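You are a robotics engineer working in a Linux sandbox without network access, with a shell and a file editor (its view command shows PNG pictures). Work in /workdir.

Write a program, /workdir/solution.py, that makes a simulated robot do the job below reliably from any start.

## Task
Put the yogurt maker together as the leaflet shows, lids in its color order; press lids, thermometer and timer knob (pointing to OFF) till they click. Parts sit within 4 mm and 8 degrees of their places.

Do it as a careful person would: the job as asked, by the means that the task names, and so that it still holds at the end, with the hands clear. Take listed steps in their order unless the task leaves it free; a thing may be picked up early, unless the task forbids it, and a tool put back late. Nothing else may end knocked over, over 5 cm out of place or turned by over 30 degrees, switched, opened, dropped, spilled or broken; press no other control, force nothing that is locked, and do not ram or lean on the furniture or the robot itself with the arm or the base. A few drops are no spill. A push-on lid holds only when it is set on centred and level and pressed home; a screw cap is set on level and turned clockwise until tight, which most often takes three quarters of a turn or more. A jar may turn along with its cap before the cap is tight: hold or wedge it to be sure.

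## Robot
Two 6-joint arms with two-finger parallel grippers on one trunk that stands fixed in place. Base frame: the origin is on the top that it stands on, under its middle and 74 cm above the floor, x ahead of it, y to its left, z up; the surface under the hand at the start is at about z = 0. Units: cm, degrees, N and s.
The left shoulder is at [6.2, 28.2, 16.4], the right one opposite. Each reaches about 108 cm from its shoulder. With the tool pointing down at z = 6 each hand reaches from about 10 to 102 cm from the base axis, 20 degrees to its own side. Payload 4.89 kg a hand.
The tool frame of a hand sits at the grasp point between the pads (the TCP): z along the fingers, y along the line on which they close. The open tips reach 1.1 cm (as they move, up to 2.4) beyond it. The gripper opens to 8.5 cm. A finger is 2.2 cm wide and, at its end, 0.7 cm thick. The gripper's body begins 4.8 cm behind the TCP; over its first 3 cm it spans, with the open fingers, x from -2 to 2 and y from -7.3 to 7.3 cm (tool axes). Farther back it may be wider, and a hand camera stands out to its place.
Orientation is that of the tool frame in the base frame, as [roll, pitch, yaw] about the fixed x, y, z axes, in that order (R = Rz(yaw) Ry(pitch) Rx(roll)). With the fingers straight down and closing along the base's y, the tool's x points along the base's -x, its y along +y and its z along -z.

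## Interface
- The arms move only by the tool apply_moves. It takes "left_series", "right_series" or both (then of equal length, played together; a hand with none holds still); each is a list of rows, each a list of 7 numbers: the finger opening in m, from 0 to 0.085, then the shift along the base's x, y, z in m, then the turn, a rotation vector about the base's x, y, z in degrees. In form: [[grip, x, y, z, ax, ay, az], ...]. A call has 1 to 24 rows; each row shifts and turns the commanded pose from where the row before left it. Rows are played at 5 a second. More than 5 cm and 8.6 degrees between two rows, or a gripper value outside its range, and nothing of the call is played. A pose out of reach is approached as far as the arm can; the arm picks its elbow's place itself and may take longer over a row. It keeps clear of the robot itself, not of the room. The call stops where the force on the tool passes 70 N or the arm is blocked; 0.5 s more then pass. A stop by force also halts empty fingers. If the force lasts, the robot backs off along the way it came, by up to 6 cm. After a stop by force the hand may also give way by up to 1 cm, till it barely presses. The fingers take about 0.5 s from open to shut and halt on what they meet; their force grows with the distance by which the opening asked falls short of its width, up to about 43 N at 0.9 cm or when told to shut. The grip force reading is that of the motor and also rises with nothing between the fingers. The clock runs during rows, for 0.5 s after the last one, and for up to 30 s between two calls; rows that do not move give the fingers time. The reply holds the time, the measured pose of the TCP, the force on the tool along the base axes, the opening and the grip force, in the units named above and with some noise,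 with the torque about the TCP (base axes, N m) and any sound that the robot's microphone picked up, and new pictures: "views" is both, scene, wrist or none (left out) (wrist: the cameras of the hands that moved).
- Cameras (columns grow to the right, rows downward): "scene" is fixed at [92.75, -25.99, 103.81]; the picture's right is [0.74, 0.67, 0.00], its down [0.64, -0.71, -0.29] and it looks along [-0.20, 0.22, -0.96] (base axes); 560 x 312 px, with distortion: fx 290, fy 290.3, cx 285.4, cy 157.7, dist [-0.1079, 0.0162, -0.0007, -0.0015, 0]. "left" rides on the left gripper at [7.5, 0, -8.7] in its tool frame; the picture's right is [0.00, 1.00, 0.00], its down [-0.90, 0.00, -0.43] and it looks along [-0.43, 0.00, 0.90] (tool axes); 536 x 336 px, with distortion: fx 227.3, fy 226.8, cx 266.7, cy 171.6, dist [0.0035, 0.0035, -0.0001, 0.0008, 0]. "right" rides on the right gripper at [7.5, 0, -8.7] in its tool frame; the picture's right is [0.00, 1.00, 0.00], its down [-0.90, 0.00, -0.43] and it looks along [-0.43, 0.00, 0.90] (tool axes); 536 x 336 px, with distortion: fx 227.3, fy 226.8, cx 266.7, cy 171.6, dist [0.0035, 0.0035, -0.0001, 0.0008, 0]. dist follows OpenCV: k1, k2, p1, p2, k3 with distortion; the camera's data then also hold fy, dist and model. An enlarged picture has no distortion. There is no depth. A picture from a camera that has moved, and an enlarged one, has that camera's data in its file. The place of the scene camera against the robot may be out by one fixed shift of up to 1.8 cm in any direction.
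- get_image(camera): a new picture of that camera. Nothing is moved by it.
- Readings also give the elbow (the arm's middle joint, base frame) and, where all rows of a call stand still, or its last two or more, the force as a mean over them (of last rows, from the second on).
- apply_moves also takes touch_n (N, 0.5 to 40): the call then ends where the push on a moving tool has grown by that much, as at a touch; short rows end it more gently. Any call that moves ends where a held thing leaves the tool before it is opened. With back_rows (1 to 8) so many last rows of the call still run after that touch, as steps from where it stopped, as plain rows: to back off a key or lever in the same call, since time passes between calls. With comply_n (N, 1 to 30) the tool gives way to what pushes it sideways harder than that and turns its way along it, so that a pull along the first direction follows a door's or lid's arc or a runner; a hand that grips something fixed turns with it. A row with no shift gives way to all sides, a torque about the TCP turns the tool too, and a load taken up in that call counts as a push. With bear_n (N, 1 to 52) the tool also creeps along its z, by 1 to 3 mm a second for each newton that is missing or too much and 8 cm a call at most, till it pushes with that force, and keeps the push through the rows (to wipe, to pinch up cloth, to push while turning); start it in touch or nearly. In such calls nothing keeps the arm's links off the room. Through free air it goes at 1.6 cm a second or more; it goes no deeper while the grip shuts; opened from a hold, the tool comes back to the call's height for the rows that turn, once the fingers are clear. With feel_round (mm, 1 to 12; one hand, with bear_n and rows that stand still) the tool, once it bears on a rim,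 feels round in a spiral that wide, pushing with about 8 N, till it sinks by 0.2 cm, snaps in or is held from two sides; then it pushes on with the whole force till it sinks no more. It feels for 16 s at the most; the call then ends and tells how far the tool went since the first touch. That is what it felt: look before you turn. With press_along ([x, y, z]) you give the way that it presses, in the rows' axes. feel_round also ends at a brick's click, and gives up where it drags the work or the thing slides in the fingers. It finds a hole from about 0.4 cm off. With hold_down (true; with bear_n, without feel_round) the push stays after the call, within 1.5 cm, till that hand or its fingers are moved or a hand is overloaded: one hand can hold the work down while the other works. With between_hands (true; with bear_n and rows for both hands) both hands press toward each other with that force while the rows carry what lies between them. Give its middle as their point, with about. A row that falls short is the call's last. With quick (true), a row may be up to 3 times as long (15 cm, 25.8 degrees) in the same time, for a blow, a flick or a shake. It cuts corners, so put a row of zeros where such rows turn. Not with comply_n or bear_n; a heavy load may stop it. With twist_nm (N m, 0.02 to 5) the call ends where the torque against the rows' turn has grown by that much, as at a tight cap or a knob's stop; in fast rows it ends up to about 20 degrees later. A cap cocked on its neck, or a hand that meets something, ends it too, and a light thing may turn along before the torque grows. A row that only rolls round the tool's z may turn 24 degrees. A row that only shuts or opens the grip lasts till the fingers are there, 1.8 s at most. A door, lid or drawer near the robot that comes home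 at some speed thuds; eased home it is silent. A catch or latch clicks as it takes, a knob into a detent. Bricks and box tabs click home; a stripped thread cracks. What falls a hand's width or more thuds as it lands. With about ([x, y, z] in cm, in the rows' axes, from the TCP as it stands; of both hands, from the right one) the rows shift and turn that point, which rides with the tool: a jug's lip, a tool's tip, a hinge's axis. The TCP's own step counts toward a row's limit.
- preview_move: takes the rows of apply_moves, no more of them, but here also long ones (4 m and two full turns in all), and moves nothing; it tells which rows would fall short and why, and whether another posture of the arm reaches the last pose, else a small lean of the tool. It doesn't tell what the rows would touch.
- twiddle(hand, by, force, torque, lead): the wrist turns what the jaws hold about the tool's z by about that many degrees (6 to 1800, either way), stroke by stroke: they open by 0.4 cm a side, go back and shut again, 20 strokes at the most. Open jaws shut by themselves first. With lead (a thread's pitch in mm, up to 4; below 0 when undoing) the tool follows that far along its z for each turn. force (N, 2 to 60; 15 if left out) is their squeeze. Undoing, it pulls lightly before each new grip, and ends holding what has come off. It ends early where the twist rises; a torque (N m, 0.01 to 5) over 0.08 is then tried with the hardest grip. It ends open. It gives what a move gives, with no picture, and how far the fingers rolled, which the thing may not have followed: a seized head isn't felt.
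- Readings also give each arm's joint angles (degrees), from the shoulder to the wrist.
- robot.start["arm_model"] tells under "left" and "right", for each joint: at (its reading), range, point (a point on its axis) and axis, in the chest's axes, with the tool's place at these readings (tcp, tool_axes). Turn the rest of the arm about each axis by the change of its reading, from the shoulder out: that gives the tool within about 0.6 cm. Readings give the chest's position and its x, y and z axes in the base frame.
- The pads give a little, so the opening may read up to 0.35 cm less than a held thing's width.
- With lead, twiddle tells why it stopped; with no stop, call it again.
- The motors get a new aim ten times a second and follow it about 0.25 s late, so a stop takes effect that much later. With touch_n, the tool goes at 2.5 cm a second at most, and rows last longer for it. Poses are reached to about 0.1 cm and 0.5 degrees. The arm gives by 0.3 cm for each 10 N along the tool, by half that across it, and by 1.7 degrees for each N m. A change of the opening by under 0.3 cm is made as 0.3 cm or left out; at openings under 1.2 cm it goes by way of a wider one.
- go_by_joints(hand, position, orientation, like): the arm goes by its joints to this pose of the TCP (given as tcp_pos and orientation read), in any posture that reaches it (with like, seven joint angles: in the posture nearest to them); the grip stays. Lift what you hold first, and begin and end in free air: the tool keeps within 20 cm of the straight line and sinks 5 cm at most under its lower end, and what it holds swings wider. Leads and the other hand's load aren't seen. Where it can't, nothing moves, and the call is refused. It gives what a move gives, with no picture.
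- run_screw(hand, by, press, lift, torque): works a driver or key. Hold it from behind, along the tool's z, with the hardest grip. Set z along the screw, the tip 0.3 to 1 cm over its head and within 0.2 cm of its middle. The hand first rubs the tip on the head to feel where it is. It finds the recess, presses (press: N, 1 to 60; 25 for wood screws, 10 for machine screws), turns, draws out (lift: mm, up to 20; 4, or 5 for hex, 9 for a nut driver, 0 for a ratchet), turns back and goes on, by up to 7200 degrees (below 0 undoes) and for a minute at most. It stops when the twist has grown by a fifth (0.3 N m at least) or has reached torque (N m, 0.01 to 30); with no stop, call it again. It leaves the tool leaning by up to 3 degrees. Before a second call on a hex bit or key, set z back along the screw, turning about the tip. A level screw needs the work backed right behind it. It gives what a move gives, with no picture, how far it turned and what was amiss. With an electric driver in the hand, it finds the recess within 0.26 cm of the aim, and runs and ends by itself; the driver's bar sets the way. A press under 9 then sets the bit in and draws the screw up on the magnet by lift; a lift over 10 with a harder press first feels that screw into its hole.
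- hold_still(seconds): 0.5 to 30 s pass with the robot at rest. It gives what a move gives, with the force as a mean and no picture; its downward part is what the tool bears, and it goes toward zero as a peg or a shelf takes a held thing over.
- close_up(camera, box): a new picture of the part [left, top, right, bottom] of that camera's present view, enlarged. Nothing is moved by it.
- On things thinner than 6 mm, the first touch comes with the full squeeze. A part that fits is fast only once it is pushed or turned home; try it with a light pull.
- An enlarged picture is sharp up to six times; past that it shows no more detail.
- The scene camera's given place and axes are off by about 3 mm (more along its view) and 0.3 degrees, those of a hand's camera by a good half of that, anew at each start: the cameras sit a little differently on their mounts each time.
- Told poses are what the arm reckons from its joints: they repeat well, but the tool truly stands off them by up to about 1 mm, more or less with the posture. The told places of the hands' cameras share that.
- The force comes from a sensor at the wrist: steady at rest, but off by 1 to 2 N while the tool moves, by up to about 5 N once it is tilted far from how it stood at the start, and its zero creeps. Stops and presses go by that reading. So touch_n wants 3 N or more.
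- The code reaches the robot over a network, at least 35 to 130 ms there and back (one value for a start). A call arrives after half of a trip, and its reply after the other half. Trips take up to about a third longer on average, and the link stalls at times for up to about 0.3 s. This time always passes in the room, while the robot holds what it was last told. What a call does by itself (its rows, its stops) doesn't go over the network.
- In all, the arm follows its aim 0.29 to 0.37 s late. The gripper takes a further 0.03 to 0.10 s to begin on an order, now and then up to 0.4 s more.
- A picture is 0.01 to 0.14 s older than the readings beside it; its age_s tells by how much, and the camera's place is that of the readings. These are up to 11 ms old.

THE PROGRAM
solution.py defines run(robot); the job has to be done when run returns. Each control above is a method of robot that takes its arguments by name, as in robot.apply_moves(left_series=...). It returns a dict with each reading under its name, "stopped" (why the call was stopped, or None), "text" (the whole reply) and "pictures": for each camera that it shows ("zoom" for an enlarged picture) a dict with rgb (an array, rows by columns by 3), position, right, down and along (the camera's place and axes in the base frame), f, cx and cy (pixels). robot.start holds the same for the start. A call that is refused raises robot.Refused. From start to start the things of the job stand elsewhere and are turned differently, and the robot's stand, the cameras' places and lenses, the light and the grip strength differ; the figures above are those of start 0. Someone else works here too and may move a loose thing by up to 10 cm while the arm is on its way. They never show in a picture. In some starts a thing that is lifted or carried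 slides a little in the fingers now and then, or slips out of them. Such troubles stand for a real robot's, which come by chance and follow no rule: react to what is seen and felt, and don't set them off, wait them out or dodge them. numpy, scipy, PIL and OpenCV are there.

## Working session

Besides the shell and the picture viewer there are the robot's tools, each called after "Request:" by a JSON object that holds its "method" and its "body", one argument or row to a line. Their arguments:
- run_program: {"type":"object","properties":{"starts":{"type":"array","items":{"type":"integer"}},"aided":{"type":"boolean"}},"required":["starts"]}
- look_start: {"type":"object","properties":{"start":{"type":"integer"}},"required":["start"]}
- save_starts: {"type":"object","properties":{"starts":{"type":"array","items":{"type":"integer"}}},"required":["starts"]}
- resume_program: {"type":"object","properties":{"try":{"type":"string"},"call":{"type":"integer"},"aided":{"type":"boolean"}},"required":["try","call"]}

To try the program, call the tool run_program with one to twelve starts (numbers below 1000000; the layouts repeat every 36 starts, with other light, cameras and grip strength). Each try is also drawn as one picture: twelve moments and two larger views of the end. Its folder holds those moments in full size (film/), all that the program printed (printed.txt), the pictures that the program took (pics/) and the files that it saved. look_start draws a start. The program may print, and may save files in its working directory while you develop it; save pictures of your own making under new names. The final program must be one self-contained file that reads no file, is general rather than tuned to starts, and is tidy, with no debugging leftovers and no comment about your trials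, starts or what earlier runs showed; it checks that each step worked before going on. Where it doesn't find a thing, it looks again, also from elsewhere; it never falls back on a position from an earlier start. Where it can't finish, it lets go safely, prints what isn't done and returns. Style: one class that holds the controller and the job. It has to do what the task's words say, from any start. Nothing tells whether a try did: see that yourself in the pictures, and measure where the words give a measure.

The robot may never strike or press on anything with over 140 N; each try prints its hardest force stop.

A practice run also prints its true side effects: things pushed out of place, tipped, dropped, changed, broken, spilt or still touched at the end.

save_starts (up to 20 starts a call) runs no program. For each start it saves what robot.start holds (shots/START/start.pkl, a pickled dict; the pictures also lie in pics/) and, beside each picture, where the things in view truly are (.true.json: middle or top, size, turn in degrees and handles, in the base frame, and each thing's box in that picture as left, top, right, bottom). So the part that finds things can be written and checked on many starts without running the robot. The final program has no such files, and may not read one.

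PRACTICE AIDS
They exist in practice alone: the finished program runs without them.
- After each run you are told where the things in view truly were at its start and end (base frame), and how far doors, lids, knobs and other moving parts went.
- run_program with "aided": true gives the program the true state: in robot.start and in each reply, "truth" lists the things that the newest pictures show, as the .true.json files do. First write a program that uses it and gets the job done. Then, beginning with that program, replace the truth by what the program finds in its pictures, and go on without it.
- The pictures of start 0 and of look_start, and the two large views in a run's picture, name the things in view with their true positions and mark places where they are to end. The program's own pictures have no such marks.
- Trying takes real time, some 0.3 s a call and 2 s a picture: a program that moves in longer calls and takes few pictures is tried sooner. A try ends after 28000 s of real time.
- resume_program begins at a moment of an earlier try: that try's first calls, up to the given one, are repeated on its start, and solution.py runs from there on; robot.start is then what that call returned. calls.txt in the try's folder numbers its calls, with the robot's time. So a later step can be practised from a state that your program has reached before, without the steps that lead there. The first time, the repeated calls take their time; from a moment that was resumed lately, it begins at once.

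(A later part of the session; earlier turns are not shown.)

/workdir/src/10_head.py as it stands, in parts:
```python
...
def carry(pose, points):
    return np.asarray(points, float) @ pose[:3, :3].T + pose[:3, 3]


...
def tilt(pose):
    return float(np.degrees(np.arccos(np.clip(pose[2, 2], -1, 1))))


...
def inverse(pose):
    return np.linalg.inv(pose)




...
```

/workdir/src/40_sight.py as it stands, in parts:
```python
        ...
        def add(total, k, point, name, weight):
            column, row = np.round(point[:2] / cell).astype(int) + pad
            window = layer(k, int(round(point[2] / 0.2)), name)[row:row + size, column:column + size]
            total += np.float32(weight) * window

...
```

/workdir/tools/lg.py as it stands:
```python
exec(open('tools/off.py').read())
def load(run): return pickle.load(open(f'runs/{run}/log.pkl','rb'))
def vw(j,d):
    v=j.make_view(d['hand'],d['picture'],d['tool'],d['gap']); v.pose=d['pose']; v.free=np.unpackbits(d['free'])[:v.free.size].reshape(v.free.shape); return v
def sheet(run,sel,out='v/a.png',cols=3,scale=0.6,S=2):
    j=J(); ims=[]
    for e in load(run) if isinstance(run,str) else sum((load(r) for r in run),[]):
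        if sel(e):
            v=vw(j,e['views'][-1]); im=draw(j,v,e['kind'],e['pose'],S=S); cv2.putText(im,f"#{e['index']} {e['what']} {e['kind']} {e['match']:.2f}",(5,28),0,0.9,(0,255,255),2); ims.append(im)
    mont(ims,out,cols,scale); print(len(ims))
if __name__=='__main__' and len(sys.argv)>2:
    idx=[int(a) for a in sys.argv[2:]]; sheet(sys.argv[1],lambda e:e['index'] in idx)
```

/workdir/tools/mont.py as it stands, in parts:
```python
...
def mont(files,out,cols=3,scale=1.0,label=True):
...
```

View /workdir/v/a.png

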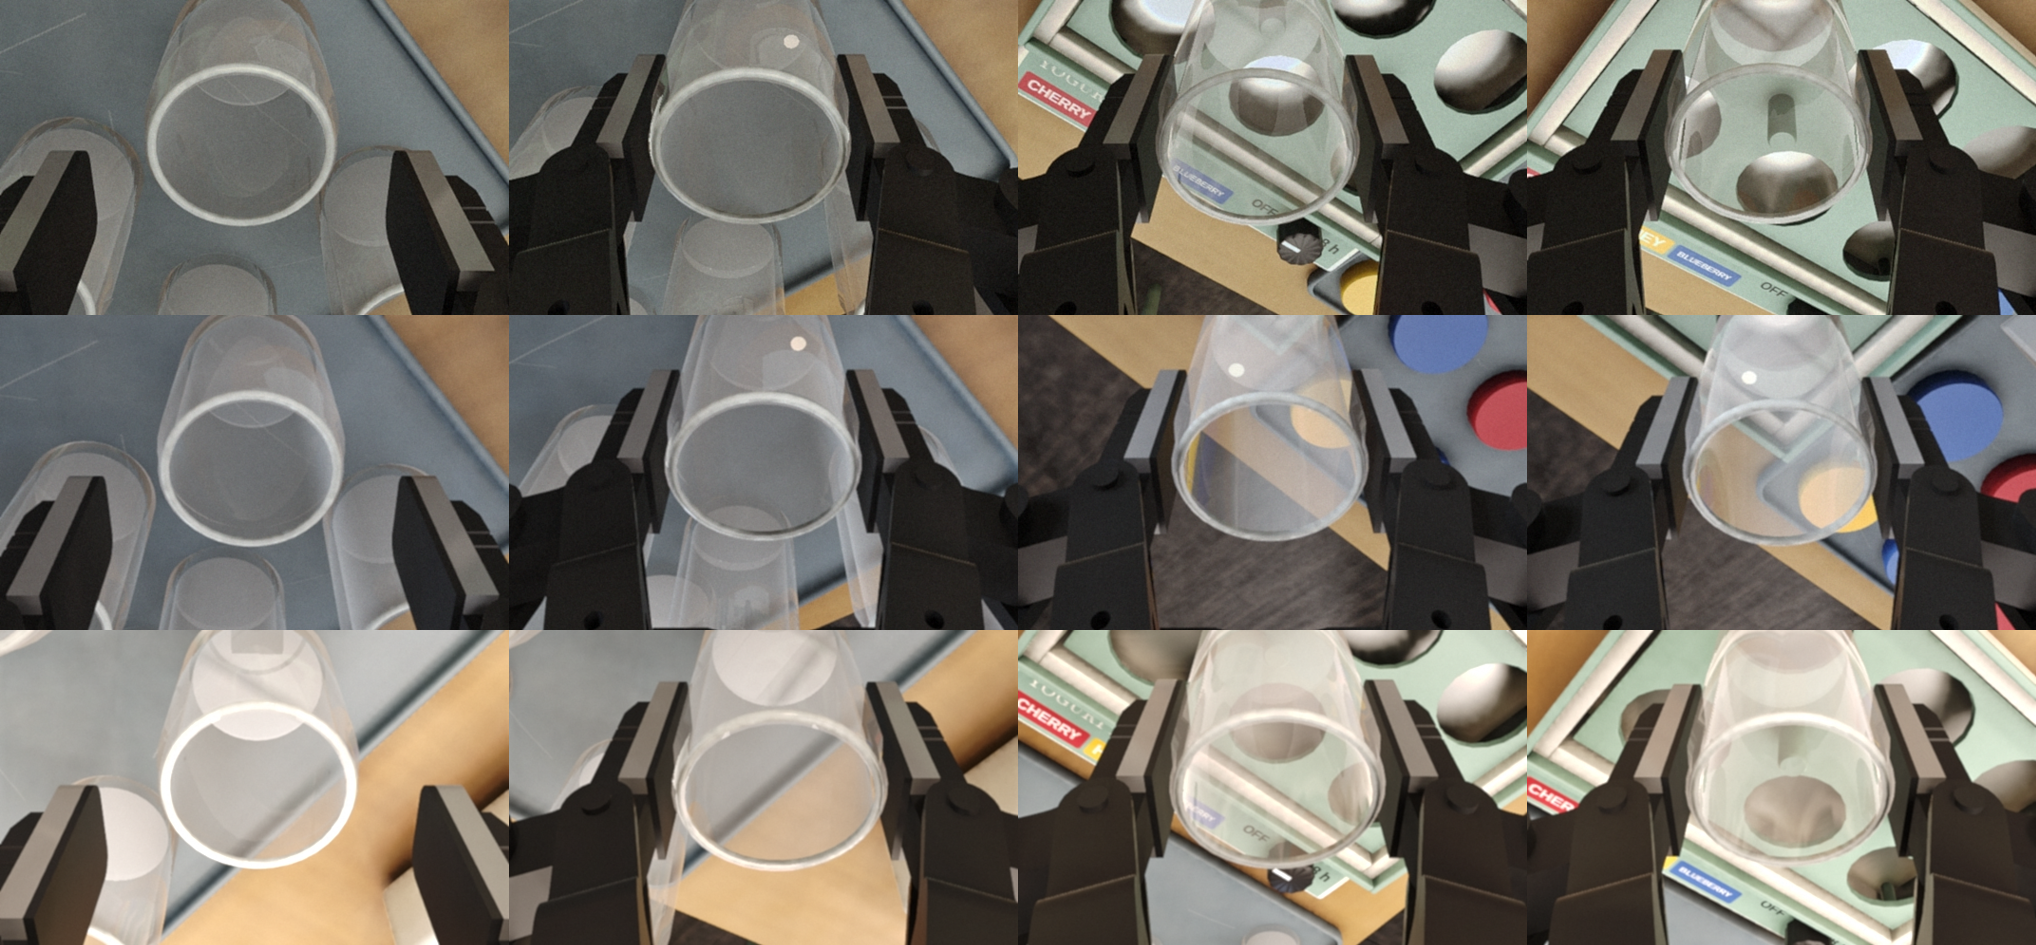

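View /workdir/v/b.png

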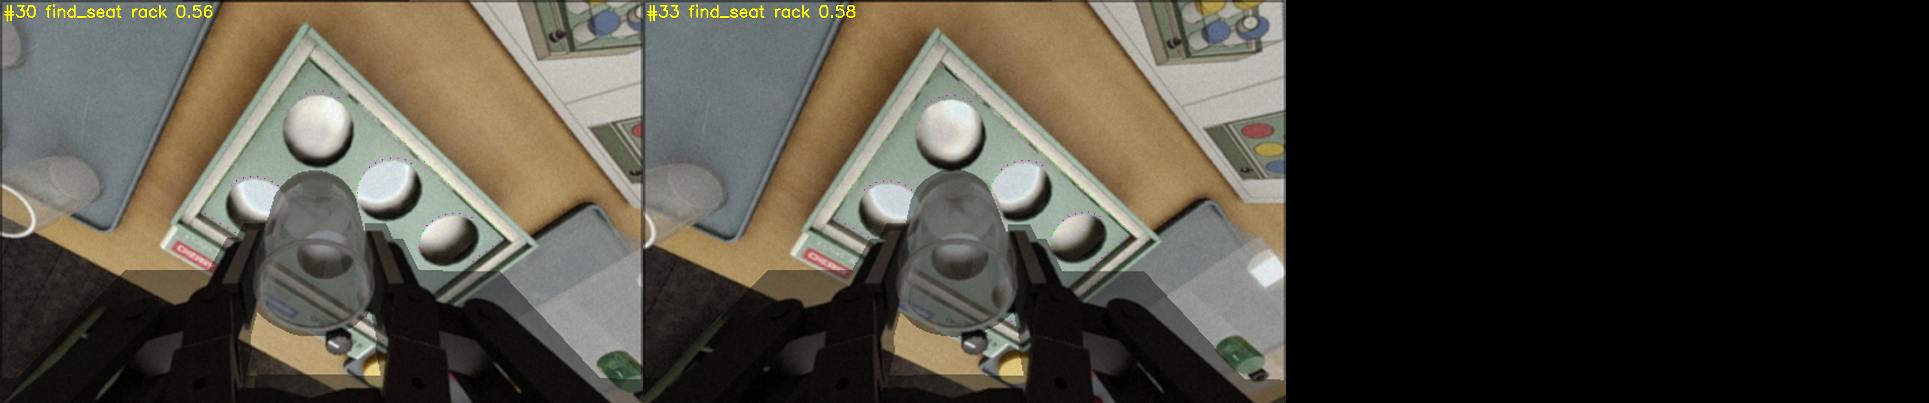

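```bash
cd /workdir && cat > tools/t7.py <<'E'
exec(open('tools/lg.py').read().split("if __name__")[0])
for run in sys.argv[1:]:
    L=load(run); print(run); seen=set(); line=''; prev=None
    for e in L:
        d=e['views'][-1]
        if e['index'] in seen or e['true'] is None: continue
        if e['what']=='check_load' or (e['what']=='take' and prev is not None and prev['what']=='take' and prev['index']==e['index']-1):
            seen.add(e['index']); t=e['true']; c=carry(inverse(d['tool']),t['centre'])
            if e['what']=='take':
                if line: print(line)
                c0=c; line=f"{e['kind']:6s}"
            line+=f" |#{e['index']} "+(' '.join(f'{x:.1f}' for x in c-c0) if e['what']!='take' else '')+f" t{t['tilt']}/{180-tilt(d['tool']):.0f} g{d['gap']}"
        prev=e
    print(line)
E
python3 tools/t7.py 012_start5 012_start0 012_start35 012_start15 | cut -c1-330
```

```text
012_start5
rack   |#25  t0/0 g2.67 |#26 0.1 0.1 -0.1 t0/0 g2.67 |#28 0.1 0.1 0.0 t0/0 g2.67
jar    |#32  t1/0 g4.67 |#33 0.1 -0.1 -0.1 t1/0 g4.67 |#35 0.1 -0.0 -0.0 t1/0 g4.67
jar    |#39  t0/0 g4.8 |#40 -0.1 0.1 -0.0 t0/0 g4.8 |#42 -0.1 0.0 0.0 t0/0 g4.8 |#43 -0.1 0.1 0.0 t2/2 g4.8 |#45 -0.1 0.1 -0.0 t1/2 g4.8
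jar    |#49  t0/0 g4.65 |#50 -0.1 0.1 -0.0 t0/0 g4.65 |#52 -0.1 0.1 0.0 t0/0 g4.65
jar    |#56  t1/0 g4.8 |#57 -0.1 -0.0 0.0 t1/1 g4.8 |#59 -0.0 0.0 -0.1 t0/1 g4.8
jar    |#63  t1/1 g4.75 |#64 -0.1 0.0 -0.0 t0/0 g4.75 |#66 -0.1 0.1 -0.0 t0/1 g4.75 |#67 -0.1 0.0 -0.1 t2/3 g4.75 |#69 -0.1 0.1 -0.1 t2/2 g4.75 |#70 -0.1 0.0 -0.0 t2/2 g4.75 |#72 -0.1 0.1 -0.1 t3/3 g4.75 |#73 -0.1 -0.0 -0.0 t3/3 g4.75 |#75 -0.0 0.0 -0.0 t3/3 g4.75
jar    |#80  t0/0 g4.75 |#81 -0.0 0.1 0.0 t1/0 g4.67 |#83 0.1 0.1 -1.9 t23/0 g4.65
012_start0
rack   |#21  t0/0 g2.68 |#22 -0.1 -0.0 0.0 t0/0 g2.68 |#24 0.0 0.1 0.1 t0/1 g2.68
jar    |#28  t0/0 g4.72 |#29 0.0 0.0 -0.1 t0/0 g4.72 |#31 0.1 0.0 0.0 t1/1 g4.72 |#32 0.1 -0.0 -0.0 t3/4 g4.72 |#34 0.0 0.0 -0.0 t3/4 g4.72 |#35 0.1 -0.0 0.0 t4/4 g4.72 |#37 0.1 0.0 -0.0 t3/3 g4.72 |#38 0.1 -0.0 -0.0 t4/4 g4.72 |#40 0.1 0.1 -0.0 t4/4 g4.72
jar    |#45  t0/0 g4.72 |#46 0.1 0.1 -0.0 t0/0 g4.72 |#48 0.2 0.0 -1.3 t22/1 g4.64
jar    |#53  t0/0 g4.64 |#54 0.1 0.0 0.1 t1/0 g4.64 |#56 0.3 0.1 -1.4 t21/1 g4.64
jar    |#61  t0/0 g4.72 |#62 0.1 0.0 -0.0 t0/0 g4.72 |#64 0.3 0.1 -1.6 t22/1 g4.64
012_start35
rack   |#21  t0/0 g2.68 |#22 0.1 -0.0 -0.0 t0/0 g2.68 |#24 0.1 -0.1 0.1 t0/0 g2.68
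jar    |#28  t0/0 g4.68 |#29 0.1 -0.1 -0.0 t0/0 g4.68 |#31 0.0 -0.1 0.0 t2/2 g4.68 |#32 0.0 -0.0 0.0 t3/3 g4.68 |#34 0.0 -0.1 0.0 t2/2 g4.68 |#35 0.1 -0.1 -0.0 t3/3 g4.68 |#37 0.1 -0.1 -0.0 t2/1 g4.68
jar    |#41  t0/0 g4.68 |#42 0.0 0.1 0.0 t0/0 g4.68 |#44 0.0 0.0 -0.0 t1/0 g4.68 |#45 0.0 0.1 -0.0 t0/0 g4.68 |#47 0.0 0.0 -0.0 t1/0 g4.68
jar    |#51  t0/0 g4.68 |#52 0.0 -0.0 -0.0 t0/0 g4.68 |#54 0.1 -0.1 0.0 t0/0 g4.68 |#55 0.1 -0.1 -0.0 t0/0 g4.68 |#57 0.0 -0.1 0.0 t0/0 g4.68
jar    |#61  t0/0 g4.68 |#62 0.1 -0.0 0.0 t0/0 g4.68 |#64 0.1 -0.1 -0.0 t0/0 g4.68
jar    |#68  t0/0 g4.76 |#69 -0.0 0.0 -0.0 t1/0 g4.76 |#71 -0.0 -0.0 -0.0 t0/0 g4.76
jar    |#75  t0/0 g4.76 |#76 0.0 -0.1 -0.0 t0/0 g4.76 |#78 0.0 -0.1 0.0 t0/0 g4.76
red    |#84  t0/0 g5.28 |#85 -0.0 0.0 0.1 t0/0 g5.28 |#87 -0.0 -0.0 0.0 t0/0 g5.28
red    |#95  t0/0 g5.28 |#96 0.1 -0.0 -0.0 t0/0 g5.28 |#98 0.0 -0.1 0.0 t0/1 g5.28
yellow |#102  t0/1 g5.28 |#103 -0.0 0.1 -0.1 t0/0 g5.28 |#105 -0.1 0.1 -0.0 t0/1 g5.28
yellow |#109  t0/0 g5.28 |#110 -0.0 0.0 0.0 t0/0 g5.28 |#112 0.0 0.0 -0.0 t0/0 g5.28
blue   |#116  t0/0 g5.28 |#117 0.0 0.0 -0.0 t0/0 g5.28 |#119 0.0 -0.0 -0.0 t0/0 g5.28
blue   |#123  t0/0 g5.28 |#124 0.1 0.1 0.0 t0/0 g5.28 |#126 0.0 0.1 0.0 t1/1 g5.28
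cover  |#130  t0/0 g2.99 |#131 -0.1 0.1 0.0 t0/0 g2.99 |#133 -0.1 0.1 0.0 t0/0 g2.99
thermometer |#137  t145/16 g0.39
012_start15
rack   |#25  t0/0 g2.67 |#26 -0.1 -0.0 -0.0 t0/0 g2.67 |#28 -0.0 0.0 -0.1 t0/0 g2.67
jar    |#32  t0/0 g4.72 |#33 0.0 0.0 -0.0 t0/0 g4.67 |#35 -0.0 0.0 -0.0 t0/0 g4.67 |#36 -0.0 -0.0 -0.0 t4/4 g4.67 |#38 -0.0 0.0 0.0 t3/3 g4.67 |#39 -0.0 0.0 -0.0 t4/3 g4.67 |#41 -0.1 0.0 0.0 t4/3 g4.67 |#42 -0.1 0.0 -0.0 t4/3 g4.67 |#44 -0.1 0.0 -0.1 t4/3 g4.67
jar    |#49  t0/0 g4.72 |#50 0.0 -0.0 0.0 t0/1 g4.72 |#52 0.4 -0.0 -2.3 t8/0 g4.64
jar    |#57  t0/0 g4.75 |#58 0.0 -0.0 0.0 t0/0 g4.75
jar    |#64  t0/0 g4.72 |#65 -0.0 0.0 -0.0 t0/0 g4.72 |#67 0.1 0.1 -2.4 t11/3 g4.64
```

```bash
cd /workdir && cat > tools/t6.py <<'E'
exec(open('tools/lg.py').read().split("if __name__")[0])
j=J(); ims=[]
for run,idx in (('012_start0',(28,29)),('012_start35',(29,))):
    L=load(run)
    for i in idx:
        e=[e for e in L if e['index']==i][0]; v=vw(j,e['views'][-1]); ims.append(cv2.resize(v.rgb[:260,120:400,::-1].astype(np.uint8),None,fx=2.3,fy=2.3,interpolation=cv2.INTER_CUBIC))
for run in ('012_start35','011_start3','011_start4'):
    L=[e for e in load(run) if e['kind']=='jar' and e['what'] in('find_seat','measure')]
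    e=L[-3]; v=vw(j,e['views'][-1]); ims.append(cv2.resize(v.rgb[40:300,120:400,::-1].astype(np.uint8),None,fx=2.3,fy=2.3,interpolation=cv2.INTER_CUBIC))
mont(ims,'v/a.png',3,1)
E
python3 tools/t6.py; grep -h "find_seat\|put " runs/012_start35/printed.txt | cut -c1-150
```

```text
  #15 c38 find_seat base at [62.46  1.06  0.  ] yaw -6.5 tilt 0.0 m0.93 s0.52 err [ 0.11  0.03 -0.05] yaw -0.5 truetilt 0
  #16 c39 find_seat shaft at [ 68.62 -10.48   4.  ] yaw 173.5 tilt 0.0 m1.00 s1.00 
  #18 c68 put knob at [ 68.6  -10.47   4.  ] yaw 172.9 tilt 0.0 m1.00 s1.00 
  #23 c82 find_seat base at [62.46  1.08  0.  ] yaw -6.5 tilt 0.0 m0.81 s0.24 err [ 0.01  0.05 -0.05] yaw -0.5 truetilt 0
  #25 c90 put rack at [62.5   1.15  2.2 ] yaw -6.6 tilt 0.0 m0.95 s0.67 err [-0.    0.05 -0.  ] yaw -0.6 truetilt 0
  #30 c103 find_seat rack at [62.58  1.27  2.2 ] yaw -6.4 tilt 0.0 m0.83 s0.55 err [ 0.08  0.17 -0.  ] yaw -0.4 truetilt 0
  #33 c110 find_seat rack at [62.56  1.24  2.2 ] yaw -6.4 tilt 0.0 m0.82 s0.61 err [ 0.06  0.14 -0.  ] yaw -0.4 truetilt 0
  #36 c117 find_seat rack at [62.59  1.21  2.2 ] yaw -6.4 tilt 0.0 m0.94 s0.60 err [ 0.09  0.11 -0.  ] yaw -0.4 truetilt 0
  #38 c125 put jar at [55.8  5.9  2.2] yaw -6.4 tilt 0.0 m1.00 s1.00 err [ 0. -0. -0.] yaw 0.6 truetilt 0
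  #43 c138 find_seat rack at [62.41  1.16  2.2 ] yaw -6.5 tilt 0.0 m0.86 s0.59 err [-0.09  0.06 -0.  ] yaw -0.5 truetilt 0
  #46 c145 find_seat rack at [62.49  1.13  2.2 ] yaw -6.5 tilt 0.0 m0.82 s0.57 err [-0.01  0.03 -0.  ] yaw -0.5 truetilt 0
  #48 c153 put jar at [54.66 -2.    2.2 ] yaw -6.5 tilt 0.0 m0.80 s1.00 err [-0.04  0.1  -0.  ] yaw -94.5 truetilt 0
  #53 c166 find_seat rack at [62.38  1.1   2.2 ] yaw -6.5 tilt 0.0 m0.92 s0.56 err [-0.02 -0.   -0.  ] yaw -0.5 truetilt 0
  #56 c173 find_seat rack at [62.39  1.1   2.2 ] yaw -6.5 tilt 0.0 m0.93 s0.56 err [-0.01 -0.   -0.  ] yaw -0.5 truetilt 0
  #58 c179 put jar at [62.86  4.99  2.2 ] yaw -6.5 tilt 0.0 m0.81 s1.00 err [ 0.06 -0.01 -0.  ] yaw -49.5 truetilt 0
  #63 c192 find_seat rack at [62.42  1.1   2.2 ] yaw -6.6 tilt 0.0 m0.92 s0.57 err [ 0.02  0.   -0.  ] yaw -0.6 truetilt 0
  #65 c200 put jar at [61.98 -2.73  2.2 ] yaw -6.6 tilt 0.0 m0.81 s1.00 err [ 0.08  0.07 -0.  ] yaw -49.6 truetilt 0
  #70 c211 find_seat rack at [62.35  1.12  2.2 ] yaw -6.7 tilt 0.0 m0.77 s0.46 err [-0.05  0.02 -0.  ] yaw -0.7 truetilt 0
  #72 c219 put jar at [69.99  4.07  2.2 ] yaw -6.7 tilt 0.0 m0.81 s1.00 err [-0.01  0.07 -0.  ] yaw -134.7 truetilt 0
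  #77 c232 find_seat rack at [62.42  1.1   2.2 ] yaw -6.9 tilt 0.0 m0.81 s0.45 err [ 0.02 -0.   -0.  ] yaw -0.9 truetilt 0
  #79 c240 put jar at [69.16 -3.69  2.2 ] yaw -6.9 tilt 0.0 m0.93 s1.00 err [ 0.06  0.01 -0.  ] yaw -35.9 truetilt 0
  #86 c258 find_seat jar at [55.9   5.93  2.2 ] yaw -6.4 tilt 0.0 m0.95 s1.00 err [ 0.2   0.03 -0.  ] yaw 0.6 truetilt 0
  #88 c281 put red at [55.9  5.9  8.1] yaw -6.4 tilt 0.0 m0.97 s1.00 err [0.1  0.   0.02] yaw -98.4 truetilt 0
  #97 c306 find_seat jar at [54.78 -2.    2.2 ] yaw -6.5 tilt 0.0 m0.98 s1.00 err [ 0.08  0.1  -0.  ] yaw -94.5 truetilt 0
  #99 c332 put red at [54.93 -2.07  8.1 ] yaw -6.5 tilt 0.0 m0.98 s1.00 err [0.13 0.03 0.02] yaw -120.5 truetilt 0
  #104 c345 find_seat jar at [62.94  5.03  2.2 ] yaw -6.5 tilt 0.0 m0.96 s1.00 err [ 0.14  0.03 -0.  ] yaw -49.5 truetilt 0
  #106 c372 put yellow at [62.97  5.08  8.1 ] yaw -6.5 tilt 0.0 m0.95 s1.00 err [ 0.17 -0.02  0.02] yaw -128.5 truetilt 0
  #111 c384 find_seat jar at [62.07 -2.72  2.2 ] yaw -6.6 tilt 0.0 m1.00 s1.00 err [ 0.17  0.08 -0.  ] yaw -49.6 truetilt 0
  #113 c410 put yellow at [62.18 -2.77  8.1 ] yaw -6.6 tilt 0.0 m0.96 s1.00 err [0.18 0.03 0.02] yaw -98.6 truetilt 0
  #118 c423 find_seat jar at [70.16  4.09  2.2 ] yaw -6.7 tilt 0.0 m0.96 s1.00 err [ 0.16  0.09 -0.  ] yaw -134.7 truetilt 0
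  #120 c450 put blue at [70.17  4.1   8.1 ] yaw -6.7 tilt 0.0 m0.98 s1.00 err [0.17 0.1  0.02] yaw -98.7 truetilt 0
  #125 c463 find_seat jar at [69.28 -3.65  2.2 ] yaw -6.9 tilt 0.0 m1.00 s1.00 err [ 0.18  0.05 -0.  ] yaw -35.9 truetilt 0
  #127 c490 put blue at [69.23 -3.59  8.1 ] yaw -6.9 tilt 0.0 m0.97 s1.00 err [0.13 0.01 0.02] yaw -98.9 truetilt 0
  #132 c503 find_seat base at [62.51  1.05  0.  ] yaw -6.4 tilt 0.0 m0.64 s0.69 err [ 0.07  0.01 -0.05] yaw -0.4 truetilt 0
  #134 c511 put cover at [62.58  1.01  5.  ] yaw -6.3 tilt 0.0 m0.67 s1.00 err [-0.12  0.01 -0.35] yaw -0.3 truetilt 2
```

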